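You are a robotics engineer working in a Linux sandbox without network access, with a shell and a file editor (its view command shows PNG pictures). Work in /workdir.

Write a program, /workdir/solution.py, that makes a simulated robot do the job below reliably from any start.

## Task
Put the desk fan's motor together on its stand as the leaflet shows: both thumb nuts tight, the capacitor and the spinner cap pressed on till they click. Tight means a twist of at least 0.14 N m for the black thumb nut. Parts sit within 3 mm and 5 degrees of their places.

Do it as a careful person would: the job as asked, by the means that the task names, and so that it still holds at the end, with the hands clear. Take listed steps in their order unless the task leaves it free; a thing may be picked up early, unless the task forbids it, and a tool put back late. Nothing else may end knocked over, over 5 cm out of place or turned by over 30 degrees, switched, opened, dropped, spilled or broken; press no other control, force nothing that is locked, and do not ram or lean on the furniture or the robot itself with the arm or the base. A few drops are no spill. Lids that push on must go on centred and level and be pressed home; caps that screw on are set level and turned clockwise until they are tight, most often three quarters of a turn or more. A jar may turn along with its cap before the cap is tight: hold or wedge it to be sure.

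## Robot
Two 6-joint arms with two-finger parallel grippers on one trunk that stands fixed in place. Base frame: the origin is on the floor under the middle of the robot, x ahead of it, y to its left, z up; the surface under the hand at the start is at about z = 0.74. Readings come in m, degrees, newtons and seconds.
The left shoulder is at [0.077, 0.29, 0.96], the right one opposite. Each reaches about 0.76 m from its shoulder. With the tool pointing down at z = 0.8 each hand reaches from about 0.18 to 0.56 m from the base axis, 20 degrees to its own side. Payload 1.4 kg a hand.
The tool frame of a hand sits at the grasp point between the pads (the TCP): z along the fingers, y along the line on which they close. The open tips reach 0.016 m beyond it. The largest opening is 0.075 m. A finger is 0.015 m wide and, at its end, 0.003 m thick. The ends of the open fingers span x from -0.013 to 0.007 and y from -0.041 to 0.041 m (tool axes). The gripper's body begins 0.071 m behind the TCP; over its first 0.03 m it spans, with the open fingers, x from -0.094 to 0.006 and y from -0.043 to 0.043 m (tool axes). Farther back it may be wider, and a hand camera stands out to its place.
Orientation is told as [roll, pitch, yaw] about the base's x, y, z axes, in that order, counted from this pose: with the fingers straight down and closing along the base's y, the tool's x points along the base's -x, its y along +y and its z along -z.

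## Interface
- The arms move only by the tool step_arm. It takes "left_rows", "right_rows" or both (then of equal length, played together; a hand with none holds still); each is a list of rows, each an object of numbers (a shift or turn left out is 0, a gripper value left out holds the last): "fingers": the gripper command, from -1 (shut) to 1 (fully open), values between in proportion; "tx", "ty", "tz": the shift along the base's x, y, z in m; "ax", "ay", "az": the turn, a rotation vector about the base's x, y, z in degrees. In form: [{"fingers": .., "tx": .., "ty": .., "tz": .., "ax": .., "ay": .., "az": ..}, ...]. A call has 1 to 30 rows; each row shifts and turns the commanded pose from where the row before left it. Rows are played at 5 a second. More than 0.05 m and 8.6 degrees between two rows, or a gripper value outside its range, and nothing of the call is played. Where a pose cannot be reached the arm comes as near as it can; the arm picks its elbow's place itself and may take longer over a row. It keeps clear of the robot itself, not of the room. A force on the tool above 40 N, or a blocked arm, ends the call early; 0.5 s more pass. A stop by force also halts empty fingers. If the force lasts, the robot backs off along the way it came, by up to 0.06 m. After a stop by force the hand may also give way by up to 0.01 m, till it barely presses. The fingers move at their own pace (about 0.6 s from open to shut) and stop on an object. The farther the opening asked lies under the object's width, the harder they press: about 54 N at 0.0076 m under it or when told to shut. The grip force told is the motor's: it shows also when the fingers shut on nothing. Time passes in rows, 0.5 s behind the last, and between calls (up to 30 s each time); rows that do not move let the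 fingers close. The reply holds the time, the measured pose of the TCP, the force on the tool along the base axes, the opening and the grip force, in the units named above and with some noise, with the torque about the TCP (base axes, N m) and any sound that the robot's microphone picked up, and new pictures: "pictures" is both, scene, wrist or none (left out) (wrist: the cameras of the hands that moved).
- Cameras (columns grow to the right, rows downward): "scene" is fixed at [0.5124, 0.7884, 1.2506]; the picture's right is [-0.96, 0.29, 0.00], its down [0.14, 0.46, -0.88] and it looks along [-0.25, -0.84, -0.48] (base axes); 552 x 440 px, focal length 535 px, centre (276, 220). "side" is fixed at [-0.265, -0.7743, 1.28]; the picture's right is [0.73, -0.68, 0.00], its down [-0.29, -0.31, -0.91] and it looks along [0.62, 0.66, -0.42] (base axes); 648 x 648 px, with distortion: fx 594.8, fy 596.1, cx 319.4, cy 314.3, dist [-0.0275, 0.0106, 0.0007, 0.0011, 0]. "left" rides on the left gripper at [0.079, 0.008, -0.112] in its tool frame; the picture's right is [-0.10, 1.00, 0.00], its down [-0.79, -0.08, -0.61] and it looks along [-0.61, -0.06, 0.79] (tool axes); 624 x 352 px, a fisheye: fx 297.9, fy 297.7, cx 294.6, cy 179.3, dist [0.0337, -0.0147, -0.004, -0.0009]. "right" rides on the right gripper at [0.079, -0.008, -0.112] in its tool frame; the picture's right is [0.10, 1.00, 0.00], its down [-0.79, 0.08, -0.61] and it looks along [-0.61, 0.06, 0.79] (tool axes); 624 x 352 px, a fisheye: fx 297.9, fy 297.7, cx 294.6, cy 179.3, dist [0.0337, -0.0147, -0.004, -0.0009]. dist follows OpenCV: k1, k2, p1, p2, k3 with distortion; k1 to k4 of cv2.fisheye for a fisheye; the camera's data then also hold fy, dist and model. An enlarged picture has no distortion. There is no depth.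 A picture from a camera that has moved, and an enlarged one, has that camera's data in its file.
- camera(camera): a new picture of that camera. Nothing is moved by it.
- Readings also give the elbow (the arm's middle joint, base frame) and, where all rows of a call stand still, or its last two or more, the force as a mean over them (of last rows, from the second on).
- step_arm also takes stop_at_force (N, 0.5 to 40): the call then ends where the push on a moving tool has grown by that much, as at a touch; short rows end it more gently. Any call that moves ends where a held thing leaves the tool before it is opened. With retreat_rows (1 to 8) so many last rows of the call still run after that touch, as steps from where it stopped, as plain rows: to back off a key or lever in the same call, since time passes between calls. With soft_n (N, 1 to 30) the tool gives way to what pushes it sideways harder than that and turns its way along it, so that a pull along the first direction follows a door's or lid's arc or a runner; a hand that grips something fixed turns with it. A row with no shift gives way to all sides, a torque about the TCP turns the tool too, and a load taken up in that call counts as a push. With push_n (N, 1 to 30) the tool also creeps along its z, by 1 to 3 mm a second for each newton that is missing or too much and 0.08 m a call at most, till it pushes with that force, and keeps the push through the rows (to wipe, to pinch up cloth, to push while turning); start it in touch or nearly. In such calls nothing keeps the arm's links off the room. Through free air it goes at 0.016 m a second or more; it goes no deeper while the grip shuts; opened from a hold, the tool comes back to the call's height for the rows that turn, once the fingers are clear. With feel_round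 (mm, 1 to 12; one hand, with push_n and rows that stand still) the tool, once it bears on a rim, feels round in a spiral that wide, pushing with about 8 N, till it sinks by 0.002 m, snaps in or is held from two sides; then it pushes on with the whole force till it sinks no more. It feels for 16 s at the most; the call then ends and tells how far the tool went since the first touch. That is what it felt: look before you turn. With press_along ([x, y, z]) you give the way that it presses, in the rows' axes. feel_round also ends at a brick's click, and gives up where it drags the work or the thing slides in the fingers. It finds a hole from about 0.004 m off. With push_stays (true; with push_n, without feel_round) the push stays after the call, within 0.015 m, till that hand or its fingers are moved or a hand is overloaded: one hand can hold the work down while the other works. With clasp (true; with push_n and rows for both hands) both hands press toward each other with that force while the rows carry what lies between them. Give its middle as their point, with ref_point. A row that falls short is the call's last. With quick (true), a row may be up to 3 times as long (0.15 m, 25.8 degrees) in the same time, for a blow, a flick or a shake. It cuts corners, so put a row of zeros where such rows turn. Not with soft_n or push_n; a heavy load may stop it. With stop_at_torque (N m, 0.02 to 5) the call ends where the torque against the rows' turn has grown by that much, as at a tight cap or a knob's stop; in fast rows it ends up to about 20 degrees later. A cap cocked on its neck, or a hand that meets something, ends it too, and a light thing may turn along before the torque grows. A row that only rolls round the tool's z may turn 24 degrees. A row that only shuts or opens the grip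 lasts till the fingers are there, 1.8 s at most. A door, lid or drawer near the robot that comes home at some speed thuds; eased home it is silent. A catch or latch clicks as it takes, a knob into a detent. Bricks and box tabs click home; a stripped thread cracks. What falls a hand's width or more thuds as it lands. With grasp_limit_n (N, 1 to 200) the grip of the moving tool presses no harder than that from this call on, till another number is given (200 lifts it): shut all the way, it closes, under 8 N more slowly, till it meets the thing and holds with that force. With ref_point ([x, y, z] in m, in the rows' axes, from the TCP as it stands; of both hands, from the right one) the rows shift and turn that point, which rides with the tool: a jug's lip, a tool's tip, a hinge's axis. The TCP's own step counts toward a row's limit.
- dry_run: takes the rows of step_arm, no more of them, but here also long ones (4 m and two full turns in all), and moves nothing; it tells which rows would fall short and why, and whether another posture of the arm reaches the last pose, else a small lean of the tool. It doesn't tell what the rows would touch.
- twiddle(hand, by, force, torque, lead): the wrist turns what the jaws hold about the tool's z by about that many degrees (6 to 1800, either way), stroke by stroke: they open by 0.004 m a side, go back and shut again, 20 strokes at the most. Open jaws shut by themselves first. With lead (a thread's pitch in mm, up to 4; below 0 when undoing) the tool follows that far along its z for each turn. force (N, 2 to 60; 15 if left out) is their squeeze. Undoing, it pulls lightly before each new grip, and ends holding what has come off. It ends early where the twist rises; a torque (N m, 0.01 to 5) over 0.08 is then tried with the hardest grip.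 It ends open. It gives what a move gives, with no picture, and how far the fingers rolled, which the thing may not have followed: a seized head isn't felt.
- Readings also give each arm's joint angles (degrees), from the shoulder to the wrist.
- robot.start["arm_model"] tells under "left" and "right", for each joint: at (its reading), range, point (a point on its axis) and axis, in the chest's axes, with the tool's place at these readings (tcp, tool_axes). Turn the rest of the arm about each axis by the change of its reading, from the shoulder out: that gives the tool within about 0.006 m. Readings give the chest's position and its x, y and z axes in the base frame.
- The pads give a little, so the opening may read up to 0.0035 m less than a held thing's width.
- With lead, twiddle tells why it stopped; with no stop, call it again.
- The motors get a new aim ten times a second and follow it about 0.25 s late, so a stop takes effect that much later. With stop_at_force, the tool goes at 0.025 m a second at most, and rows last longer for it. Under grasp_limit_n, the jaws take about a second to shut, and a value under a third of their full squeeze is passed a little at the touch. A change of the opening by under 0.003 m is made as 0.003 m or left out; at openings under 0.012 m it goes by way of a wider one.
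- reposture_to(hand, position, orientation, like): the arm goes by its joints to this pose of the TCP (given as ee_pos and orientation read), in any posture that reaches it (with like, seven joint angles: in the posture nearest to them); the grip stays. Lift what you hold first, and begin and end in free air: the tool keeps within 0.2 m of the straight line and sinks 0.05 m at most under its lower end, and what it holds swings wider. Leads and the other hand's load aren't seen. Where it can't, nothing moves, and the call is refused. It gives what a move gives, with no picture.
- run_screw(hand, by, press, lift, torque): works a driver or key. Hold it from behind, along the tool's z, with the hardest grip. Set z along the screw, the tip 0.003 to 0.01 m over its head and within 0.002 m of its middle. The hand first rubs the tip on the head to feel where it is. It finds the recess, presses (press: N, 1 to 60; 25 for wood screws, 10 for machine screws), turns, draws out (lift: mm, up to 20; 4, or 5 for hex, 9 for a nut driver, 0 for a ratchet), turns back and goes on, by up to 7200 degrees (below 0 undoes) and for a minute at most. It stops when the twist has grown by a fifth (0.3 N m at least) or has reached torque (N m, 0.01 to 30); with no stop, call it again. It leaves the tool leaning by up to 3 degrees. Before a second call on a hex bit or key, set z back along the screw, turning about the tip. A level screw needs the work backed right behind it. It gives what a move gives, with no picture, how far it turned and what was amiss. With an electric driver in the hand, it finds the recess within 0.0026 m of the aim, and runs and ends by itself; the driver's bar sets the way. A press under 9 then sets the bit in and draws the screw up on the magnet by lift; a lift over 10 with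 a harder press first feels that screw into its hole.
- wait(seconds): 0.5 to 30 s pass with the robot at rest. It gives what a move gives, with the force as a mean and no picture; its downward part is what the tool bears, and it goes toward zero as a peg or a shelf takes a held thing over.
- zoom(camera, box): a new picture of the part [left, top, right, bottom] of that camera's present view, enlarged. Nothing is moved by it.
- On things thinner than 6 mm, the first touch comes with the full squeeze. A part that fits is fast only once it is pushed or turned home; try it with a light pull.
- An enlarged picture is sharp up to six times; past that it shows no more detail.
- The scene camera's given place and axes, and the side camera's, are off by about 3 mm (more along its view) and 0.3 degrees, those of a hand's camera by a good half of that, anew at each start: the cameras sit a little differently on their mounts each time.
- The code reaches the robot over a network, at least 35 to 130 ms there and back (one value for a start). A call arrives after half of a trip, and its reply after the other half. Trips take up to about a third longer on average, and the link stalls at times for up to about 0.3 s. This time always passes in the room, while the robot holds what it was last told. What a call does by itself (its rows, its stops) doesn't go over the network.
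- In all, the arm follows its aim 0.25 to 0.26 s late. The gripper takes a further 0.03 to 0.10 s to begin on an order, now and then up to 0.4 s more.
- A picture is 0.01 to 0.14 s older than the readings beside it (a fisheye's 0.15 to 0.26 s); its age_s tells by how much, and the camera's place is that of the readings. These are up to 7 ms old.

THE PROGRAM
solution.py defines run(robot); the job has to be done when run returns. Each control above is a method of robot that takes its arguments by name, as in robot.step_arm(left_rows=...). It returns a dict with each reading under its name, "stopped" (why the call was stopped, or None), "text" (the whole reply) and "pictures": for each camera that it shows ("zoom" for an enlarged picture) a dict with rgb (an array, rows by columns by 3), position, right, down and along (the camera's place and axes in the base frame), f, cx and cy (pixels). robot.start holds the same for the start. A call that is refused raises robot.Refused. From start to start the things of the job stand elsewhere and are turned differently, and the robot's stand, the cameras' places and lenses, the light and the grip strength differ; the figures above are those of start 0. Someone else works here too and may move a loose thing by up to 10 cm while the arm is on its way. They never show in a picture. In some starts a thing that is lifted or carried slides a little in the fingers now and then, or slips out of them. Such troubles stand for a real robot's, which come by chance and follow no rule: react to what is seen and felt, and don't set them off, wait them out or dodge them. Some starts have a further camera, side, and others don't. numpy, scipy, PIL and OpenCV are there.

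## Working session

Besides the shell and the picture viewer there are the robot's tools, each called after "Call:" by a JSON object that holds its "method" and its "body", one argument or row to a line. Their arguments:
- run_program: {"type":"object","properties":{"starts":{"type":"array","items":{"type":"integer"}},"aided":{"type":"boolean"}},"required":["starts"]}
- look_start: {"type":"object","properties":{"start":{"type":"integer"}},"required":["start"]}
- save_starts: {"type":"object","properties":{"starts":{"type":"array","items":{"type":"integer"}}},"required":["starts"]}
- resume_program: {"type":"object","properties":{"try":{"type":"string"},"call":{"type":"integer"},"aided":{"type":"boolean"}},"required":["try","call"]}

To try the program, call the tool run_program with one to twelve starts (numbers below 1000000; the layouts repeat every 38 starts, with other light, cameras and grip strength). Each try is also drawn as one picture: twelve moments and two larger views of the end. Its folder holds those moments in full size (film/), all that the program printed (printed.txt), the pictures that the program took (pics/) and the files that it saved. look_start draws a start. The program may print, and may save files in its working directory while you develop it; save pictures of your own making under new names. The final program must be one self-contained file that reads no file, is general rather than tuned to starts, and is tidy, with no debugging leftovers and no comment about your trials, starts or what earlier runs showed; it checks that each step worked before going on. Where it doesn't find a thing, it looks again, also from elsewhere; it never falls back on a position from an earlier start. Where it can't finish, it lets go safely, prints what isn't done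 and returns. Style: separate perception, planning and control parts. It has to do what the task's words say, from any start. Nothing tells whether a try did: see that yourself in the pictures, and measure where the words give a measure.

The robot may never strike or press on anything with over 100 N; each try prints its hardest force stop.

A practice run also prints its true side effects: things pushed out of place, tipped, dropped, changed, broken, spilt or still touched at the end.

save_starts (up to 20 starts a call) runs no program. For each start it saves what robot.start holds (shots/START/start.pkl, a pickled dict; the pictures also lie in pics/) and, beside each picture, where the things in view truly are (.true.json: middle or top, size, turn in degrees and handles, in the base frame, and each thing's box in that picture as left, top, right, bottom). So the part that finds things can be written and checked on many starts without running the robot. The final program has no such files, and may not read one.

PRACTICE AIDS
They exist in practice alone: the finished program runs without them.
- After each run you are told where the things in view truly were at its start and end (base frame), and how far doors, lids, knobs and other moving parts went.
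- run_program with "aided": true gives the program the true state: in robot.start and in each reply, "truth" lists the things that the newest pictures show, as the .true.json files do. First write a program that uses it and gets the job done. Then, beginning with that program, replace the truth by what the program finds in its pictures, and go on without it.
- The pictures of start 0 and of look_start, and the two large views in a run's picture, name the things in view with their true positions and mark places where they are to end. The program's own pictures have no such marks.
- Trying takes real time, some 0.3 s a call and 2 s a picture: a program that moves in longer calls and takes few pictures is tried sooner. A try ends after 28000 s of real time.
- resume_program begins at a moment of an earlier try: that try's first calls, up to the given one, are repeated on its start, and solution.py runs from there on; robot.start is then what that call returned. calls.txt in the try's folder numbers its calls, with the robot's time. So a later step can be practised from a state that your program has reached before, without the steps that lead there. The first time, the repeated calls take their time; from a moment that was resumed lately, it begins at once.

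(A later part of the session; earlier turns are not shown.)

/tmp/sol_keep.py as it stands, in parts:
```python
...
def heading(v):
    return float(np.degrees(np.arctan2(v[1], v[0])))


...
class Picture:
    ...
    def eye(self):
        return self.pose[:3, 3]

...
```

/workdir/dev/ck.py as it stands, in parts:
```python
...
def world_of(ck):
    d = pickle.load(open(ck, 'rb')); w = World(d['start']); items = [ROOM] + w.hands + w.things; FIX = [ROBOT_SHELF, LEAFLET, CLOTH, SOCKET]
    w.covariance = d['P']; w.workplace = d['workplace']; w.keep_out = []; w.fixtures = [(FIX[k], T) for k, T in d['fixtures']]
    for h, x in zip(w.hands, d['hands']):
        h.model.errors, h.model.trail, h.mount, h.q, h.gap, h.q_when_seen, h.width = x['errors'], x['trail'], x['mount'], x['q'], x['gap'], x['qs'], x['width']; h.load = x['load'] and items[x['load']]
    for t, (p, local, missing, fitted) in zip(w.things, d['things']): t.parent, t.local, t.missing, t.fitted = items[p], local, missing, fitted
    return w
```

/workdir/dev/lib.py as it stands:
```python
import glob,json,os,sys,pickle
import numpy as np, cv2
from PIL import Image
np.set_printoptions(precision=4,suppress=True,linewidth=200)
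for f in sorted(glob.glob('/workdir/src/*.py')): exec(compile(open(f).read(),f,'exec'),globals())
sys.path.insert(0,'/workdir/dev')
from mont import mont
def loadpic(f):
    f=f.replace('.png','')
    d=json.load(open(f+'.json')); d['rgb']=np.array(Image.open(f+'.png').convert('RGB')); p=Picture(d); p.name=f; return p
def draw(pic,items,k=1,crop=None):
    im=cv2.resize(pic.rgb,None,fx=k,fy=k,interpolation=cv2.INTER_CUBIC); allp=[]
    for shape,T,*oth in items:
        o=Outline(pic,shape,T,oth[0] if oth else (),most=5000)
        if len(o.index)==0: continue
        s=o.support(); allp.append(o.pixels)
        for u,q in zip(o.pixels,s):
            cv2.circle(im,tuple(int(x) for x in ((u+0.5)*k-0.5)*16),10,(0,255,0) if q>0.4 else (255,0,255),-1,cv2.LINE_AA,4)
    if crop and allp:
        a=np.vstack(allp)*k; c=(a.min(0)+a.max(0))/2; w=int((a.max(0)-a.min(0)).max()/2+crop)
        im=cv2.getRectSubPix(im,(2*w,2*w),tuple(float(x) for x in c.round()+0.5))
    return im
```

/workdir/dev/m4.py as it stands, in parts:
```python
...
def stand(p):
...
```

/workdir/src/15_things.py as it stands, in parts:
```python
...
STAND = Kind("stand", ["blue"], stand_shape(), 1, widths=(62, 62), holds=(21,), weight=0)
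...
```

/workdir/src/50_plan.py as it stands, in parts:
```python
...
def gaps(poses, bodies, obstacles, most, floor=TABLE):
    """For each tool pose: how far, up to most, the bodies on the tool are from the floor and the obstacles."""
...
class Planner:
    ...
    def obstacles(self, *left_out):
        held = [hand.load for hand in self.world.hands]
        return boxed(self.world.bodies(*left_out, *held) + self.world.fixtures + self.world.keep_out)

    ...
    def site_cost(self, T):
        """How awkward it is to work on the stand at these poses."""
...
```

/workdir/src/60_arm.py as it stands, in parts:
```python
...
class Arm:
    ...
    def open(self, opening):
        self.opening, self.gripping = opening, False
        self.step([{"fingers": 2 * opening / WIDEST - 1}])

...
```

Call:
{"method": "run_program", "body": {
  "starts": [0,1,4,8,13,18,20,22,23,28,34,37],
  "aided": true
}}

```text
start 0: the program ran to its end; ended at 1715 s after 914 calls; force stops 0; side effects: none; picture: runs/037_start0/film.png
truly, at the start (base frame, m): blue motor stand middle [0.4, -0.017, 0.783], turned 69.0 degrees; bronze bush middle [0.361, 0.157, 0.756], turned 90.0 degrees; wound stator middle [0.252, -0.223, 0.763], turned 100.0 degrees; rotor with its shaft middle [0.455, 0.225, 0.804], turned -90.0 degrees; red fibre collar middle [0.433, 0.322, 0.746], turned -2.0 degrees; front motor shell middle [0.2, -0.393, 0.755], turned -174.0 degrees; teal fan blade middle [0.427, -0.38, 0.761], turned 163.0 degrees; black thumb nut middle [0.373, 0.288, 0.754], turned 81.0 degrees; black thumb nut middle [0.325, 0.189, 0.754], turned -90.0 degrees; yellow run capacitor middle [0.26, 0.189, 0.76], turned -90.0 degrees; white spinner cap middle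 [0.224, 0.306, 0.754], turned 163.0 degrees; small fan parts board middle [0.36, 0.225, 0.752], turned -90.0 degrees; large fan parts board middle [0.365, -0.339, 0.744], turned -94.0 degrees; fan motor leaflet middle [0.651, -0.118, 0.873], turned -91.0 degrees; red t-shirt middle [0.641, 0.239, 0.772], its own corners (two of the hem, then the upper outer ends) [[0.637, 0.318, 0.741], [0.645, 0.246, 0.741], [0.543, 0.19, 0.741], [0.718, 0.294, 0.741]], the middle of its top edge [0.619, 0.155, 0.745], 20% lying open; steel test chassis middle [0.53, 0.1, 1.391], turned -90.0 degrees
truly, at the end (base frame, m): blue motor stand middle [0.375, 0.004, 0.783], turned 67.0 degrees; wound stator middle [0.371, -0.008, 0.786], turned -112.0 degrees; red fibre collar middle [0.37, -0.007, 0.801], turned 127.0 degrees; front motor shell middle [0.371, -0.008, 0.805], turned -22.0 degrees; teal fan blade middle [0.362, -0.013, 0.843], turned -116.0 degrees; black thumb nut middle [0.357, 0.026, 0.817], turned -37.0 degrees; black thumb nut middle [0.384, -0.041, 0.817], turned -146.0 degrees; yellow run capacitor middle [0.394, 0.049, 0.766], turned -113.0 degrees; white spinner cap middle [0.371, -0.008, 0.866], turned -104.0 degrees; large fan parts board middle [0.365, -0.339, 0.744], turned -94.0 degrees; small fan parts board middle [0.361, 0.225, 0.752], turned -90.0 degrees; mug middle [0.02, -0.71, 0.847], turned 110.0 degrees; red t-shirt middle [0.641, 0.239, 0.772], its own corners (two of the hem, then the upper outer ends) [[0.637, 0.318, 0.741], [0.645, 0.246, 0.741], [0.543, 0.19, 0.741], [0.718, 0.294, 0.741]], the middle of its top edge [0.619, 0.155, 0.745], 20% lying open
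Setback: the bush cannot go on as it is held
Setback: the arm was stopped
Setback: the bush cannot go on as it is held
Setback: the arm was stopped
Setback: there is no way to grip the collar
Setback: the fan blade does not go on
The motor is put together.
calls 914 sim 1715.1 real 4333 cpu 454

start 1: the program ran to its end; ended at 1418 s after 816 calls; force stops 0; side effects: none; picture: runs/037_start1/film.png
truly, at the start (base frame, m): blue motor stand middle [0.416, 0.084, 0.783], turned -57.0 degrees; bronze bush middle [0.504, 0.263, 0.756], turned 151.0 degrees; wound stator middle [0.348, -0.124, 0.763], turned -172.0 degrees; rotor with its shaft middle [0.476, 0.329, 0.804], turned -87.0 degrees; red fibre collar middle [0.472, 0.408, 0.746], turned -177.0 degrees; front motor shell middle [0.217, -0.286, 0.756], turned -113.0 degrees; teal fan blade middle [0.41, -0.279, 0.761], turned 8.0 degrees; black thumb nut middle [0.372, 0.392, 0.754], turned 28.0 degrees; black thumb nut middle [0.296, 0.317, 0.754], turned 108.0 degrees; yellow run capacitor middle [0.283, 0.284, 0.76], turned -87.0 degrees; white spinner cap middle [0.261, 0.425, 0.751], turned 88.0 degrees; small fan parts board middle [0.381, 0.325, 0.752], turned -87.0 degrees; large fan parts board middle [0.358, -0.235, 0.744], turned -90.0 degrees; fan motor leaflet middle [0.636, 0.003, 0.873], turned -92.0 degrees; red t-shirt middle [0.641, 0.339, 0.772], its own corners (two of the hem, then the upper outer ends) [[0.637, 0.418, 0.741], [0.645, 0.346, 0.741], [0.543, 0.29, 0.741], [0.718, 0.394, 0.741]], the middle of its top edge [0.619, 0.255, 0.745], 20% lying open
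truly, at the end (base frame, m): blue motor stand middle [0.324, 0.035, 0.783], turned -55.0 degrees; wound stator middle [0.317, 0.045, 0.786], turned 125.0 degrees; rotor with its shaft middle [0.317, 0.045, 0.814], turned -141.0 degrees; red fibre collar middle [0.317, 0.044, 0.8], turned 21.0 degrees; front motor shell middle [0.317, 0.045, 0.805], turned -144.0 degrees; teal fan blade middle [0.325, 0.051, 0.843], turned 71.0 degrees; black thumb nut middle [0.282, 0.051, 0.817], turned -37.0 degrees; black thumb nut middle [0.353, 0.039, 0.817], turned -20.0 degrees; yellow run capacitor middle [0.351, -0.004, 0.766], turned -55.0 degrees; white spinner cap middle [0.317, 0.045, 0.866], turned -158.0 degrees; small fan parts board middle [0.382, 0.324, 0.752], turned -87.0 degrees; large fan parts board middle [0.358, -0.235, 0.744], turned -90.0 degrees; mug middle [0.02, -0.61, 0.847], turned 110.0 degrees; red t-shirt middle [0.641, 0.339, 0.772], its own corners (two of the hem, then the upper outer ends) [[0.637, 0.418, 0.741], [0.645, 0.346, 0.741], [0.543, 0.29, 0.741], [0.718, 0.394, 0.741]], the middle of its top edge [0.619, 0.255, 0.745], 20% lying open
truly, parts that move: light switch rocker turns from -7 (shut) to 7 (open) degrees: 7 at the start, 7 to 7 on the way, 7 at the end
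Setback: it has shifted in the fingers
Setback: it has shifted in the fingers
Setback: it has shifted in the fingers
The motor is put together.
calls 816 sim 1418.3 real 3760 cpu 397

start 4: the program ran to its end; ended at 1308 s after 727 calls; force stops 0; side effects: none; picture: runs/037_start4/film.png
truly, at the start (base frame, m): blue motor stand middle [0.541, -0.004, 0.783], turned -84.0 degrees; bronze bush middle [0.485, 0.289, 0.756], turned 149.0 degrees; wound stator middle [0.4, -0.127, 0.765], turned 79.0 degrees; rotor with its shaft middle [0.605, 0.325, 0.804], turned -90.0 degrees; red fibre collar middle [0.575, 0.38, 0.753], turned 79.0 degrees; front motor shell middle [0.39, -0.313, 0.756], turned 30.0 degrees; teal fan blade middle [0.568, -0.304, 0.761], turned -177.0 degrees; black thumb nut middle [0.5, 0.377, 0.754], turned -17.0 degrees; black thumb nut middle [0.445, 0.243, 0.749], turned -179.0 degrees; yellow run capacitor middle [0.399, 0.316, 0.755], turned 10.0 degrees; white spinner cap middle [0.327, 0.398, 0.752], turned -2.0 degrees; large fan parts board middle [0.506, -0.213, 0.744], turned -93.0 degrees; small fan parts board middle [0.51, 0.325, 0.752], turned -90.0 degrees
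truly, at the end (base frame, m): blue motor stand middle [0.427, 0.04, 0.783], turned -97.0 degrees; bronze bush middle [0.429, 0.053, 0.766], turned 98.0 degrees; wound stator middle [0.43, 0.052, 0.786], turned 173.0 degrees; rotor with its shaft middle [0.429, 0.053, 0.814], turned -129.0 degrees; red fibre collar middle [0.429, 0.053, 0.8], turned 177.0 degrees; front motor shell middle [0.429, 0.053, 0.805], turned 173.0 degrees; teal fan blade middle [0.421, 0.058, 0.843], turned 179.0 degrees; black thumb nut middle [0.451, 0.024, 0.817], turned -142.0 degrees; black thumb nut middle [0.407, 0.081, 0.817], turned 170.0 degrees; yellow run capacitor middle [0.421, -0.006, 0.767], turned -97.0 degrees; white spinner cap middle [0.429, 0.053, 0.866], turned 147.0 degrees; mug middle [0.17, -0.61, 0.847], turned 110.0 degrees; small fan parts board middle [0.51, 0.325, 0.752], turned -90.0 degrees; insulating tape middle [-0.03, -0.57, 0.809], turned 90.0 degrees; green water bowl middle [0.08, -0.73, 0.828], turned 90.0 degrees; large fan parts board middle [0.506, -0.213, 0.744], turned -93.0 degrees
Setback: something is in the way
The motor is put together.
calls 727 sim 1308.3 real 3423 cpu 349

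start 8: the program ran to its end; ended at 1823 s after 1060 calls; force stops 0; side effects: none; picture: runs/037_start8/film.png
truly, at the start (base frame, m): blue motor stand middle [0.33, -0.15, 0.783], turned 149.0 degrees; bronze bush middle [0.471, 0.14, 0.756], turned -76.0 degrees; wound stator middle [0.406, -0.301, 0.765], turned -97.0 degrees; rotor with its shaft middle [0.461, 0.182, 0.804], turned -89.0 degrees; red fibre collar middle [0.376, 0.114, 0.753], turned -141.0 degrees; front motor shell middle [0.22, -0.373, 0.755], turned 93.0 degrees; teal fan blade middle [0.414, -0.443, 0.761], turned 84.0 degrees; black thumb nut middle [0.311, 0.265, 0.749], turned -8.0 degrees; black thumb nut middle [0.331, 0.145, 0.754], turned -89.0 degrees; yellow run capacitor middle [0.284, 0.177, 0.755], turned -20.0 degrees; white spinner cap middle [0.218, 0.247, 0.754], turned 132.0 degrees; large fan parts board middle [0.374, -0.376, 0.744], turned -88.0 degrees; small fan parts board middle [0.366, 0.181, 0.752], turned -89.0 degrees; fan motor leaflet middle [0.648, -0.187, 0.873], turned -90.0 degrees
truly, at the end (base frame, m): blue motor stand middle [0.296, -0.051, 0.783], turned 165.0 degrees; bronze bush middle [0.308, -0.054, 0.766], turned -104.0 degrees; wound stator middle [0.308, -0.054, 0.786], turned -14.0 degrees; rotor with its shaft middle [0.309, -0.054, 0.814], turned -126.0 degrees; red fibre collar middle [0.308, -0.054, 0.8], turned -94.0 degrees; front motor shell middle [0.308, -0.054, 0.805], turned 76.0 degrees; teal fan blade middle [0.414, -0.443, 0.761], turned 84.0 degrees; black thumb nut middle [0.277, -0.072, 0.817], turned -177.0 degrees; black thumb nut middle [0.339, -0.036, 0.817], turned -136.0 degrees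; yellow run capacitor middle [0.4, 0.202, 0.76], turned -100.0 degrees; white spinner cap middle [0.218, 0.246, 0.754], turned 132.0 degrees; large fan parts board middle [0.374, -0.376, 0.744], turned -88.0 degrees; small fan parts board middle [0.366, 0.182, 0.752], turned -89.0 degrees; mug middle [0.02, -0.76, 0.847], turned 110.0 degrees
truly, parts that move: light switch rocker turns from -7 (shut) to 7 (open) degrees: 7 at the start, 7 to 7 on the way, 7 at the end
Setback: the bush cannot go on as it is held
Setback: the capacitor cannot go on as it is held
Setback: the capacitor cannot go on as it is held
Setback: the capacitor cannot go on as it is held
Setback: the capacitor cannot go on as it is held
Setback: the capacitor cannot go on as it is held
Setback: the capacitor does not go on
Setback: the capacitor does not go on
Setback: the capacitor does not go on
Setback: the capacitor cannot go on as it is held
Setback: the capacitor does not go on
Not done: capacitor, fan blade, spinner cap
calls 1060 sim 1823.5 real 4786 cpu 406

start 13: the program ran to its end; ended at 1198 s after 688 calls; force stops 0; side effects: none; picture: runs/037_start13/film.png
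truly, at the start (base frame, m): blue motor stand middle [0.536, -0.018, 0.783], turned -119.0 degrees; bronze bush middle [0.635, 0.325, 0.756], turned -70.0 degrees; wound stator middle [0.422, -0.205, 0.765], turned 73.0 degrees; rotor with its shaft middle [0.61, 0.273, 0.804], turned -90.0 degrees; red fibre collar middle [0.631, 0.214, 0.753], turned -124.0 degrees; front motor shell middle [0.371, -0.293, 0.755], turned 176.0 degrees; teal fan blade middle [0.56, -0.316, 0.761], turned -98.0 degrees; black thumb nut middle [0.48, 0.309, 0.754], turned -90.0 degrees; black thumb nut middle [0.48, 0.237, 0.754], turned -90.0 degrees; yellow run capacitor middle [0.386, 0.242, 0.755], turned -170.0 degrees; white spinner cap middle [0.432, 0.341, 0.758], turned -84.0 degrees; small fan parts board middle [0.515, 0.273, 0.752], turned -90.0 degrees; large fan parts board middle [0.516, -0.302, 0.744], turned -98.0 degrees
truly, at the end (base frame, m): blue motor stand middle [0.433, 0.022, 0.783], turned -88.0 degrees; bronze bush middle [0.433, 0.034, 0.766], turned -113.0 degrees; wound stator middle [0.432, 0.034, 0.786], turned 92.0 degrees; rotor with its shaft middle [0.432, 0.034, 0.814], turned -127.0 degrees; red fibre collar middle [0.432, 0.034, 0.8], turned -115.0 degrees; front motor shell middle [0.433, 0.034, 0.805], turned -178.0 degrees; teal fan blade middle [0.431, 0.024, 0.843], turned -62.0 degrees; black thumb nut middle [0.459, 0.01, 0.817], turned 117.0 degrees; black thumb nut middle [0.406, 0.059, 0.817], turned -172.0 degrees; yellow run capacitor middle [0.434, -0.025, 0.767], turned 92.0 degrees; white spinner cap middle [0.432, 0.034, 0.866], turned -172.0 degrees; mug middle [0.17, -0.66, 0.847], turned 110.0 degrees; large fan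 parts board middle [0.516, -0.302, 0.744], turned -98.0 degrees; small fan parts board middle [0.519, 0.273, 0.752], turned -90.0 degrees; insulating tape middle [-0.03, -0.62, 0.809], turned 90.0 degrees; green water bowl middle [0.08, -0.78, 0.828], turned 90.0 degrees
The motor is put together.
calls 688 sim 1197.8 real 3018 cpu 278

start 18: the program ran to its end; ended at 1214 s after 718 calls; force stops 0; side effects: none; picture: runs/037_start18/film.png
truly, at the start (base frame, m): blue motor stand middle [0.512, 0.033, 0.783], turned -17.0 degrees; bronze bush middle [0.61, 0.302, 0.747], turned -93.0 degrees; wound stator middle [0.374, -0.116, 0.765], turned -73.0 degrees; rotor with its shaft middle [0.555, 0.325, 0.804], turned -90.0 degrees; red fibre collar middle [0.493, 0.247, 0.745], turned -143.0 degrees; front motor shell middle [0.335, -0.306, 0.755], turned -178.0 degrees; teal fan blade middle [0.457, -0.27, 0.761], turned -85.0 degrees; black thumb nut middle [0.368, 0.404, 0.748], turned -83.0 degrees; black thumb nut middle [0.405, 0.328, 0.754], turned 92.0 degrees; yellow run capacitor middle [0.414, 0.256, 0.755], turned -102.0 degrees; white spinner cap middle [0.467, 0.366, 0.758], turned -161.0 degrees; large fan parts board middle [0.475, -0.197, 0.744], turned -87.0 degrees; small fan parts board middle [0.46, 0.325, 0.752], turned -90.0 degrees
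truly, at the end (base frame, m): blue motor stand middle [0.392, 0.043, 0.783], turned -1.0 degrees; bronze bush middle [0.38, 0.044, 0.766], turned 81.0 degrees; wound stator middle [0.379, 0.043, 0.786], turned -1.0 degrees; rotor with its shaft middle [0.38, 0.044, 0.814], turned -40.0 degrees; red fibre collar middle [0.38, 0.044, 0.8], turned -57.0 degrees; front motor shell middle [0.38, 0.044, 0.805], turned -91.0 degrees; teal fan blade middle [0.38, 0.034, 0.843], turned -56.0 degrees; black thumb nut middle [0.353, 0.018, 0.817], turned 119.0 degrees; black thumb nut middle [0.405, 0.068, 0.817], turned 32.0 degrees; yellow run capacitor middle [0.439, 0.041, 0.766], turned 179.0 degrees; white spinner cap middle [0.38, 0.044, 0.866], turned 151.0 degrees; mug middle [0.12, -0.61, 0.847], turned 110.0 degrees; small fan parts board middle [0.46, 0.325, 0.752], turned -90.0 degrees; large fan parts board middle [0.475, -0.197, 0.744], turned -87.0 degrees; green water bowl middle [0.03, -0.73, 0.828], turned 90.0 degrees
The motor is put together.
calls 718 sim 1214.4 real 3225 cpu 296

start 20: the program ran to its end; ended at 1400 s after 771 calls; force stops 0; side effects: none; picture: runs/037_start20/film.png
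truly, at the start (base frame, m): blue motor stand middle [0.431, 0.042, 0.783], turned -175.0 degrees; bronze bush middle [0.51, 0.293, 0.747], turned -87.0 degrees; wound stator middle [0.249, -0.098, 0.761], turned 168.0 degrees; rotor with its shaft middle [0.455, 0.325, 0.804], turned -90.0 degrees; red fibre collar middle [0.48, 0.383, 0.753], turned 119.0 degrees; front motor shell middle [0.209, -0.287, 0.755], turned 176.0 degrees; teal fan blade middle [0.401, -0.319, 0.761], turned -144.0 degrees; black thumb nut middle [0.325, 0.361, 0.754], turned -90.0 degrees; black thumb nut middle [0.216, 0.31, 0.748], turned -131.0 degrees; yellow run capacitor middle [0.216, 0.264, 0.753], turned -180.0 degrees; white spinner cap middle [0.316, 0.407, 0.754], turned 66.0 degrees; small fan parts board middle [0.36, 0.325, 0.752], turned -90.0 degrees; large fan parts board middle [0.36, -0.22, 0.744], turned -90.0 degrees; fan motor leaflet middle [0.622, -0.025, 0.873], turned -90.0 degrees; red t-shirt middle [0.641, 0.339, 0.772], its own corners (two of the hem, then the upper outer ends) [[0.637, 0.418, 0.741], [0.645, 0.346, 0.741], [0.543, 0.29, 0.741], [0.718, 0.394, 0.741]], the middle of its top edge [0.619, 0.255, 0.745], 20% lying open
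truly, at the end (base frame, m): blue motor stand middle [0.369, 0.012, 0.783], turned 172.0 degrees; bronze bush middle [0.381, 0.01, 0.766], turned -144.0 degrees; wound stator middle [0.381, 0.01, 0.786], turned 172.0 degrees; rotor with its shaft middle [0.382, 0.01, 0.814], turned -129.0 degrees; red fibre collar middle [0.381, 0.01, 0.8], turned 45.0 degrees; front motor shell middle [0.382, 0.01, 0.805], turned -10.0 degrees; teal fan blade middle [0.379, 0.0, 0.843], turned -69.0 degrees; black thumb nut middle [0.352, -0.012, 0.817], turned 171.0 degrees; black thumb nut middle [0.41, 0.031, 0.817], turned -156.0 degrees; yellow run capacitor middle [0.321, 0.019, 0.767], turned -9.0 degrees; white spinner cap middle [0.382, 0.01, 0.866], turned -72.0 degrees; small fan parts board middle [0.36, 0.324, 0.752], turned -90.0 degrees; large fan parts board middle [0.36, -0.22, 0.744], turned -90.0 degrees; mug middle [0.02, -0.61, 0.847], turned 110.0 degrees; red t-shirt middle [0.641, 0.339, 0.772], its own corners (two of the hem, then the upper outer ends) [[0.637, 0.418, 0.741], [0.645, 0.346, 0.741], [0.543, 0.29, 0.741], [0.718, 0.394, 0.741]], the middle of its top edge [0.619, 0.255, 0.745], 20% lying open
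truly, parts that move: light switch rocker turns from -7 (shut) to 7 (open) degrees: 7 at the start, 7 to 7 on the way, 7 at the end
Setback: the spinner cap cannot go on as it is held
The motor is put together.
calls 771 sim 1400.0 real 3493 cpu 339

start 22: the program ran to its end; ended at 1412 s after 893 calls; force stops 0; side effects: none; picture: runs/037_start22/film.png
truly, at the start (base frame, m): blue motor stand middle [0.567, 0.021, 0.783], turned -88.0 degrees; bronze bush middle [0.631, 0.369, 0.756], turned 139.0 degrees; wound stator middle [0.393, -0.131, 0.763], turned -175.0 degrees; rotor with its shaft middle [0.605, 0.325, 0.804], turned -90.0 degrees; red fibre collar middle [0.593, 0.277, 0.753], turned -19.0 degrees; front motor shell middle [0.359, -0.324, 0.755], turned 144.0 degrees; teal fan blade middle [0.55, -0.292, 0.761], turned -82.0 degrees; black thumb nut middle [0.38, 0.363, 0.754], turned -173.0 degrees; black thumb nut middle [0.409, 0.261, 0.754], turned 137.0 degrees; yellow run capacitor middle [0.39, 0.319, 0.755], turned 148.0 degrees; white spinner cap middle [0.421, 0.387, 0.758], turned 46.0 degrees; mug middle [0.17, -0.61, 0.847], turned 110.0 degrees; large fan parts board middle [0.494, -0.246, 0.744], turned -92.0 degrees; insulating tape middle [-0.03, -0.57, 0.809], turned 90.0 degrees; green water bowl middle [0.08, -0.73, 0.828], turned 90.0 degrees; small fan parts board middle [0.51, 0.325, 0.752], turned -90.0 degrees
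truly, at the end (base frame, m): blue motor stand middle [0.433, 0.054, 0.783], turned -86.0 degrees; bronze bush middle [0.432, 0.066, 0.766], turned 110.0 degrees; wound stator middle [0.432, 0.066, 0.786], turned 94.0 degrees; rotor with its shaft middle [0.433, 0.066, 0.814], turned -134.0 degrees; red fibre collar middle [0.433, 0.066, 0.8], turned 13.0 degrees; front motor shell middle [0.432, 0.066, 0.805], turned -176.0 degrees; teal fan blade middle [0.432, 0.056, 0.843], turned -61.0 degrees; black thumb nut middle [0.405, 0.09, 0.817], turned 153.0 degrees; black thumb nut middle [0.459, 0.043, 0.817], turned 71.0 degrees; yellow run capacitor middle [0.436, 0.007, 0.766], turned 94.0 degrees; white spinner cap middle [0.433, 0.066, 0.866], turned -17.0 degrees; mug middle [0.17, -0.61, 0.847], turned 110.0 degrees; insulating tape middle [-0.03, -0.57, 0.809], turned 90.0 degrees; small fan parts board middle [0.51, 0.325, 0.752], turned -90.0 degrees; large fan parts board middle [0.494, -0.246, 0.744], turned -92.0 degrees; green water bowl middle [0.08, -0.73, 0.828], turned 90.0 degrees
Setback: no clear way
Setback: out of reach
Setback: out of reach
Setback: the shell cannot go on as it is held
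Setback: something is in the way
The motor is put together.
calls 893 sim 1412.0 real 3732 cpu 315

start 23: the program ran to its end; ended at 599 s after 312 calls; force stops 0; side effects: none; picture: runs/037_start23/film.png
truly, at the start (base frame, m): blue motor stand middle [0.582, -0.006, 0.783], turned 106.0 degrees; bronze bush middle [0.655, 0.352, 0.748], turned -117.0 degrees; wound stator middle [0.475, -0.142, 0.763], turned -80.0 degrees; rotor with its shaft middle [0.605, 0.275, 0.804], turned -90.0 degrees; red fibre collar middle [0.551, 0.227, 0.753], turned 26.0 degrees; front motor shell middle [0.338, -0.299, 0.755], turned 1.0 degrees; teal fan blade middle [0.48, -0.287, 0.761], turned -91.0 degrees; black thumb nut middle [0.348, 0.358, 0.746], turned 66.0 degrees; black thumb nut middle [0.472, 0.269, 0.754], turned 132.0 degrees; yellow run capacitor middle [0.381, 0.264, 0.755], turned 180.0 degrees; white spinner cap middle [0.397, 0.305, 0.758], turned 20.0 degrees; mug middle [0.17, -0.66, 0.847], turned 110.0 degrees; small fan parts board middle [0.51, 0.275, 0.752], turned -90.0 degrees; large fan parts board middle [0.487, -0.25, 0.744], turned -91.0 degrees; green water bowl middle [0.08, -0.78, 0.828], turned 90.0 degrees
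truly, at the end (base frame, m): blue motor stand middle [0.582, -0.006, 0.783], turned 106.0 degrees; bronze bush middle [0.586, -0.018, 0.766], turned -154.0 degrees; wound stator middle [0.586, -0.017, 0.786], turned -164.0 degrees; rotor with its shaft middle [0.586, -0.018, 0.814], turned -119.0 degrees; red fibre collar middle [0.586, -0.019, 0.8], turned 47.0 degrees; front motor shell middle [0.585, -0.018, 0.805], turned 16.0 degrees; teal fan blade middle [0.48, -0.287, 0.761], turned -91.0 degrees; black thumb nut middle [0.348, 0.358, 0.746], turned 66.0 degrees; black thumb nut middle [0.554, 0.0, 0.822], turned 108.0 degrees; yellow run capacitor middle [0.379, 0.264, 0.755], turned 180.0 degrees; white spinner cap middle [0.395, 0.305, 0.758], turned 20.0 degrees; mug middle [0.17, -0.66, 0.847], turned 110.0 degrees; small fan parts board middle [0.508, 0.275, 0.752], turned -90.0 degrees; large fan parts board middle [0.487, -0.25, 0.744], turned -91.0 degrees; insulating tape middle [-0.03, -0.62, 0.809], turned 90.0 degrees; green water bowl middle [0.08, -0.78, 0.828], turned 90.0 degrees
Setback: something is in the way
Setback: the thumb nut is out of reach
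Setback: the thumb nut is out of reach
Setback: the thumb nut is out of reach
Setback: the thumb nut is out of reach
Setback: the thumb nut is out of reach
Setback: the thumb nut is out of reach
Setback: the thumb nut is out of reach
Setback: the thumb nut is out of reach
Setback: the thumb nut is out of reach
Setback: the thumb nut is out of reach
Not done: thumb nut, thumb nut, capacitor, fan blade, spinner cap
calls 312 sim 598.9 real 1737 cpu 260

start 28: the program ran to its end; ended at 772 s after 388 calls; force stops 0; side effects: none; picture: runs/037_start28/film.png
truly, at the start (base frame, m): blue motor stand middle [0.559, -0.078, 0.783], turned -90.0 degrees; bronze bush middle [0.623, 0.24, 0.756], turned 80.0 degrees; wound stator middle [0.426, -0.31, 0.765], turned -92.0 degrees; rotor with its shaft middle [0.605, 0.175, 0.804], turned -90.0 degrees; red fibre collar middle [0.55, 0.089, 0.746], turned -4.0 degrees; front motor shell middle [0.435, -0.461, 0.755], turned -98.0 degrees; teal fan blade middle [0.569, -0.372, 0.761], turned -92.0 degrees; black thumb nut middle [0.447, 0.255, 0.746], turned 28.0 degrees; black thumb nut middle [0.397, 0.111, 0.754], turned 42.0 degrees; yellow run capacitor middle [0.46, 0.108, 0.755], turned -90.0 degrees; white spinner cap middle [0.406, 0.232, 0.758], turned -91.0 degrees; large fan parts board middle [0.525, -0.362, 0.744], turned -92.0 degrees; small fan parts board middle [0.51, 0.175, 0.752], turned -90.0 degrees
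truly, at the end (base frame, m): blue motor stand middle [0.559, -0.078, 0.783], turned -90.0 degrees; bronze bush middle [0.558, -0.065, 0.766], turned 127.0 degrees; wound stator middle [0.558, -0.066, 0.786], turned -90.0 degrees; rotor with its shaft middle [0.558, -0.065, 0.814], turned -115.0 degrees; red fibre collar middle [0.558, -0.066, 0.8], turned -96.0 degrees; front motor shell middle [0.558, -0.066, 0.805], turned 0.0 degrees; teal fan blade middle [0.569, -0.372, 0.761], turned -92.0 degrees; black thumb nut middle [0.584, -0.091, 0.822], turned -130.0 degrees; black thumb nut middle [0.395, 0.111, 0.754], turned 42.0 degrees; yellow run capacitor middle [0.458, 0.108, 0.755], turned -92.0 degrees; white spinner cap middle [0.404, 0.232, 0.758], turned -91.0 degrees; large fan parts board middle [0.525, -0.362, 0.744], turned -92.0 degrees; mug middle [0.17, -0.76, 0.847], turned 110.0 degrees; small fan parts board middle [0.508, 0.175, 0.752], turned -90.0 degrees; insulating tape middle [-0.03, -0.72, 0.809], turned 90.0 degrees
truly, parts that move: light switch rocker turns from -7 (shut) to 7 (open) degrees: 7 at the start, 7 to 7 on the way, 7 at the end
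Setback: the bush cannot go on as it is held
Setback: the arm was stopped
Setback: the collar cannot go on as it is held
Setback: something is in the way
Setback: the thumb nut is out of reach
Setback: the thumb nut is out of reach
Setback: the thumb nut is out of reach
Setback: the thumb nut is out of reach
Setback: the thumb nut is out of reach
Setback: the thumb nut is out of reach
Setback: the thumb nut is out of reach
Setback: the thumb nut is out of reach
Setback: the thumb nut is out of reach
Not done: thumb nut, thumb nut, capacitor, fan blade, spinner cap
calls 388 sim 772.2 real 1958 cpu 311

start 34: the program ran to its end; ended at 1569 s after 851 calls; force stops 0; side effects: none; picture: runs/037_start34/film.png
truly, at the start (base frame, m): blue motor stand middle [0.444, -0.017, 0.783], turned 10.0 degrees; bronze bush middle [0.404, 0.336, 0.756], turned -173.0 degrees; wound stator middle [0.263, -0.186, 0.765], turned 70.0 degrees; rotor with its shaft middle [0.455, 0.275, 0.804], turned -90.0 degrees; red fibre collar middle [0.492, 0.226, 0.753], turned -60.0 degrees; front motor shell middle [0.261, -0.329, 0.758], turned 107.0 degrees; teal fan blade middle [0.424, -0.31, 0.761], turned -164.0 degrees; black thumb nut middle [0.207, 0.339, 0.746], turned 147.0 degrees; black thumb nut middle [0.295, 0.274, 0.754], turned -77.0 degrees; yellow run capacitor middle [0.26, 0.239, 0.76], turned -90.0 degrees; white spinner cap middle [0.187, 0.305, 0.751], turned 40.0 degrees; large fan parts board middle [0.352, -0.263, 0.744], turned -87.0 degrees; small fan parts board middle [0.36, 0.275, 0.752], turned -90.0 degrees; fan motor leaflet middle [0.651, -0.049, 0.873], turned -90.0 degrees; steel test chassis middle [0.53, 0.15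, 1.391], turned -90.0 degrees; red t-shirt middle [0.641, 0.289, 0.772], its own corners (two of the hem, then the upper outer ends) [[0.637, 0.368, 0.741], [0.645, 0.296, 0.741], [0.543, 0.24, 0.741], [0.718, 0.344, 0.741]], the middle of its top edge [0.619, 0.205, 0.745], 20% lying open
truly, at the end (base frame, m): blue motor stand middle [0.369, 0.015, 0.783], turned 23.0 degrees; wound stator middle [0.357, 0.01, 0.786], turned 23.0 degrees; rotor with its shaft middle [0.357, 0.011, 0.814], turned -119.0 degrees; red fibre collar middle [0.357, 0.011, 0.8], turned -5.0 degrees; front motor shell middle [0.357, 0.01, 0.805], turned -157.0 degrees; teal fan blade middle [0.348, 0.006, 0.843], turned -120.0 degrees; black thumb nut middle [0.344, -0.023, 0.817], turned -19.0 degrees; black thumb nut middle [0.371, 0.044, 0.817], turned -107.0 degrees; yellow run capacitor middle [0.413, 0.034, 0.766], turned 23.0 degrees; white spinner cap middle [0.357, 0.011, 0.866], turned 7.0 degrees; small fan parts board middle [0.36, 0.274, 0.752], turned -90.0 degrees; large fan parts board middle [0.352, -0.263, 0.744], turned -87.0 degrees; mug middle [0.02, -0.66, 0.847], turned 110.0 degrees; red t-shirt middle [0.641, 0.289, 0.772], its own corners (two of the hem, then the upper outer ends) [[0.637, 0.368, 0.741], [0.645, 0.296, 0.741], [0.543, 0.24, 0.741], [0.718, 0.344, 0.741]], the middle of its top edge [0.619, 0.205, 0.745], 20% lying open
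The motor is put together.
calls 851 sim 1569.1 real 4142 cpu 370

start 37: the program ran to its end; ended at 1175 s after 628 calls; force stops 0; side effects: none; picture: runs/037_start37/film.png
truly, at the start (base frame, m): blue motor stand middle [0.506, 0.032, 0.783], turned -172.0 degrees; bronze bush middle [0.566, 0.276, 0.756], turned -35.0 degrees; wound stator middle [0.557, -0.133, 0.765], turned -98.0 degrees; rotor with its shaft middle [0.553, 0.338, 0.804], turned -90.0 degrees; red fibre collar middle [0.482, 0.278, 0.753], turned 145.0 degrees; front motor shell middle [0.319, -0.274, 0.755], turned 40.0 degrees; teal fan blade middle [0.517, -0.286, 0.761], turned -179.0 degrees; black thumb nut middle [0.423, 0.375, 0.754], turned -90.0 degrees; black thumb nut middle [0.31, 0.295, 0.749], turned 86.0 degrees; yellow run capacitor middle [0.371, 0.273, 0.755], turned -97.0 degrees; white spinner cap middle [0.33, 0.402, 0.758], turned -167.0 degrees; large fan parts board middle [0.473, -0.213, 0.744], turned -90.0 degrees; small fan parts board middle [0.458, 0.339, 0.752], turned -90.0 degrees
truly, at the end (base frame, m): blue motor stand middle [0.391, 0.009, 0.783], turned -160.0 degrees; bronze bush middle [0.403, 0.014, 0.766], turned 23.0 degrees; wound stator middle [0.403, 0.013, 0.786], turned -70.0 degrees; rotor with its shaft middle [0.402, 0.014, 0.814], turned -133.0 degrees; red fibre collar middle [0.403, 0.014, 0.8], turned 119.0 degrees; front motor shell middle [0.402, 0.014, 0.805], turned -70.0 degrees; teal fan blade middle [0.393, 0.014, 0.843], turned -144.0 degrees; black thumb nut middle [0.387, -0.019, 0.817], turned -157.0 degrees; black thumb nut middle [0.418, 0.046, 0.817], turned -96.0 degrees;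 yellow run capacitor middle [0.345, -0.006, 0.767], turned 20.0 degrees; white spinner cap middle [0.402, 0.014, 0.866], turned 127.0 degrees; mug middle [0.12, -0.61, 0.847], turned 110.0 degrees; small fan parts board middle [0.463, 0.34, 0.752], turned -90.0 degrees; large fan parts board middle [0.473, -0.213, 0.744], turned -90.0 degrees; green water bowl middle [0.03, -0.73, 0.828], turned 90.0 degrees
truly, parts that move: light switch rocker turns from -7 (shut) to 7 (open) degrees: 7 at the start, 7 to 7 on the way, 7 at the end
Setback: something is in the way
The motor is put together.
calls 628 sim 1174.5 real 2945 cpu 302
```

```bash
cd /workdir; for s in 23 28; do f=runs/037_start$s/dev.txt; awk '/>slide_stand/{p=1} /MOUNT/{exit} p' $f | cut -c1-200; done; for s in 0 1 4 8 20 22 23 28 37; do echo == $s; grep -E "RECOVER" runs/037_start$s/dev.txt | cut -c1-150 | uniq -f2; done
```

```text
[23 64] >slide_stand
[23 64] >sites
[23 64] <sites None cpu 3.4
[23 64] <slide_stand None cpu 3.4
[23 64] CHECKPOINT 0 call 23
[25 65] >slide_stand
[25 65] >sites
[25 65] <sites None cpu 3.9
[25 65] <slide_stand None cpu 3.9
[25 65] CHECKPOINT 0 call 25
== 0
[48 127] RECOVER Unsure('the bush cannot go on as it is held') insert < mount < persist
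[52 133] RECOVER Blocked('the arm was stopped') _send < play < glide < put_down < recover < persist
[91 218] RECOVER Unsure('the bush cannot go on as it is held') insert < mount < persist
[144 321] RECOVER Blocked('the arm was stopped') _send < play < glide < rise < fetch < mount < persist
[294 593] RECOVER Setback('there is no way to grip the collar') fetch < mount < persist
[843 1588] RECOVER Unsure('the fan blade does not go on') insert < mount < persist
== 1
[669 1165] RECOVER Unsure('it has shifted in the fingers') watch_load < fetch < mount < persist
== 4
[665 1193] RECOVER Blocked('something is in the way') settle < take < fetch < mount < persist
== 8
[55 146] RECOVER Unsure('the bush cannot go on as it is held') insert < mount < persist
[664 1107] RECOVER Unsure('the capacitor cannot go on as it is held') insert < mount < persist
[814 1362] RECOVER Unsure('the capacitor does not go on') insert < mount < persist
[977 1672] RECOVER Unsure('the capacitor cannot go on as it is held') insert < mount < persist
[1051 1808] RECOVER Unsure('the capacitor does not go on') insert < mount < persist
== 20
[735 1340] RECOVER Unsure('the spinner cap cannot go on as it is held') insert < mount < persist
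== 22
[58 134] RECOVER Blocked('no clear way') travel < take < fetch < mount < persist
[189 369] RECOVER Blocked('out of reach') postures < stir < sink < enter < run < insert < mount < persist
[202 386] RECOVER Unsure('the shell cannot go on as it is held') insert < mount < persist
[259 485] RECOVER Blocked('something is in the way') settle < enter < run < insert < mount < persist
== 23
[49 126] RECOVER Blocked('something is in the way') settle < enter < run < insert < mount < persist
[274 512] RECOVER Setback('the thumb nut is out of reach') screw < mount < persist
== 28
[61 161] RECOVER Unsure('the bush cannot go on as it is held') insert < mount < persist
[110 260] RECOVER Blocked('the arm was stopped') _send < play < glide < rise < fetch < mount < persist
[220 462] RECOVER Unsure('the collar cannot go on as it is held') insert < mount < persist
[304 612] RECOVER Blocked('something is in the way') settle < take < fetch < mount < persist
[352 689] RECOVER Setback('the thumb nut is out of reach') screw < mount < persist
== 37
[582 1094] RECOVER Blocked('something is in the way') settle < enter < run < insert < mount < persist
```

```bash
cd /workdir && cat dev/ck.py; cat > dev/t_site.py <<'E'
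exec(open('/workdir/dev/ck.py').read())
for s in (23,28):
    w,pl=world_of('/workdir/runs/037_start%d/ck_0.pkl'%s)[:2]
    here=w.stand.pose; print(here[:3,3],heading(here[:3,0]), 'site cost',pl.site_cost(here), w.workplace)
    plate=[(STAND.shape,np.eye(4))]
    for o in pl.obstacles(w.stand): print('  ',o[2].round(3),o[3].round(3),gaps(here[None],plate,[o],0.03,0.0)*1000)
E
python3 dev/t_site.py
```

```text
from lib import *
exec(open('/workdir/dev/harness.py').read().split("class Logged")[0]); SC = np.r_[[1000] * 3, [57.3] * 3]
def world_of(ck):
    d = pickle.load(open(ck, 'rb')); w = World(d['start']); items = [ROOM] + w.hands + w.things; FIX = [ROBOT_SHELF, LEAFLET, CLOTH, SOCKET]
    w.covariance = d['P']; w.workplace = d['workplace']; w.keep_out = []; w.fixtures = [(FIX[k], T) for k, T in d['fixtures']]
    for h, x in zip(w.hands, d['hands']):
        h.model.errors, h.model.trail, h.mount, h.q, h.gap, h.q_when_seen, h.width = x['errors'], x['trail'], x['mount'], x['q'], x['gap'], x['qs'], x['width']; h.load = x['load'] and items[x['load']]
    for t, (p, local, missing, fitted) in zip(w.things, d['things']): t.parent, t.local, t.missing, t.fitted = items[p], local, missing, fitted
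    return wTraceback (most recent call last):
  File "/workdir/dev/t_site.py", line 3, in <module>
    w,pl=world_of('/workdir/runs/037_start%d/ck_0.pkl'%s)[:2]
         ~~~~~~~~~~~~~~~~~~~~~~~~~~~~~~~~~~~~~~~~~~~~~~~~^^^^
TypeError: 'World' object is not subscriptable
```

```bash
cd /workdir && cat > dev/t_site.py <<'E'
exec(open('/workdir/dev/ck.py').read())
for s in (23,28):
    w=world_of('/workdir/runs/037_start%d/ck_0.pkl'%s); pl=Planner(w)
    here=w.stand.pose; print(here[:3,3],heading(here[:3,0]), 'site cost',pl.site_cost(here), w.workplace)
    plate=[(STAND.shape,np.eye(4))]
    for o in pl.obstacles(w.stand): print('  ',o[2].round(3),o[3].round(3),gaps(here[None],plate,[o],0.03,0.0)*1000)
E
python3 dev/t_site.py
```

```text
[ 0.58 -0.01  0.74] 106.78165774192496 site cost 114.98360803341976 [[ 0.3  -0.47]
 [ 0.68  0.4 ]]
   [0.37 0.21 0.74] [0.64 0.35 0.75] [30.]
   [ 0.34 -0.35  0.74] [ 0.63 -0.14  0.75] [30.]
   [0.64 0.35 0.74] [0.65 0.37 0.76] [30.]
   [ 0.44 -0.17  0.74] [ 0.51 -0.1   0.79] [30.]
   [0.58 0.27 0.75] [0.61 0.3  0.86] [30.]
   [0.54 0.23 0.75] [0.55 0.24 0.76] [30.]
   [ 0.31 -0.33  0.74] [ 0.37 -0.26  0.77] [30.]
   [0.45 0.27 0.75] [0.47 0.28 0.76] [30.]
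   [0.45 0.05 0.75] [0.47 0.07 0.77] [30.]
   [0.35 0.26 0.75] [0.39 0.28 0.76] [30.]
   [ 0.4  -0.36  0.75] [ 0.56 -0.2   0.78] [30.]
   [0.38 0.3  0.74] [0.4  0.32 0.76] [30.]
   [-0.1  -0.42  0.83] [0.15 0.42 0.89] [30.]
   [ 0.66 -0.31  0.74] [0.96 0.19 1.01] [8.95]
   [0.67 0.19 0.74] [0.95 0.53 0.86] [30.]
   [0.58 0.27 0.75] [0.61 0.29 0.77] [30.]
[ 0.55 -0.06  0.74] -89.88876946005308 site cost 106.22278181689435 [[ 0.31 -0.58]
 [ 0.69  0.3 ]]
   [0.37 0.11 0.74] [0.64 0.25 0.75] [30.]
   [ 0.37 -0.46  0.74] [ 0.67 -0.26  0.75] [30.]
   [0.61 0.24 0.75] [0.62 0.26 0.76] [30.]
   [ 0.39 -0.34  0.75] [ 0.45 -0.27  0.78] [30.]
   [0.58 0.17 0.75] [0.61 0.2  0.86] [30.]
   [0.54 0.09 0.74] [0.55 0.1  0.75] [30.]
   [ 0.39 -0.49  0.74] [ 0.46 -0.42  0.77] [30.]
   [ 0.44 -0.05  0.74] [ 0.47 -0.03  0.76] [30.]
   [0.38 0.11 0.75] [0.4  0.13 0.76] [30.]
   [0.43 0.1  0.75] [0.47 0.13 0.76] [30.]
   [ 0.48 -0.45  0.75] [ 0.64 -0.29  0.78] [30.]
   [0.39 0.23 0.74] [0.41 0.25 0.76] [30.]
   [-0.1  -0.42  0.83] [0.15 0.42 0.89] [30.]
   [ 0.68 -0.41  0.74] [0.98 0.09 1.01] [30.]
   [0.68 0.09 0.74] [0.96 0.43 0.86] [30.]
   [0.58 0.17 0.75] [0.61 0.19 0.77] [30.]
```

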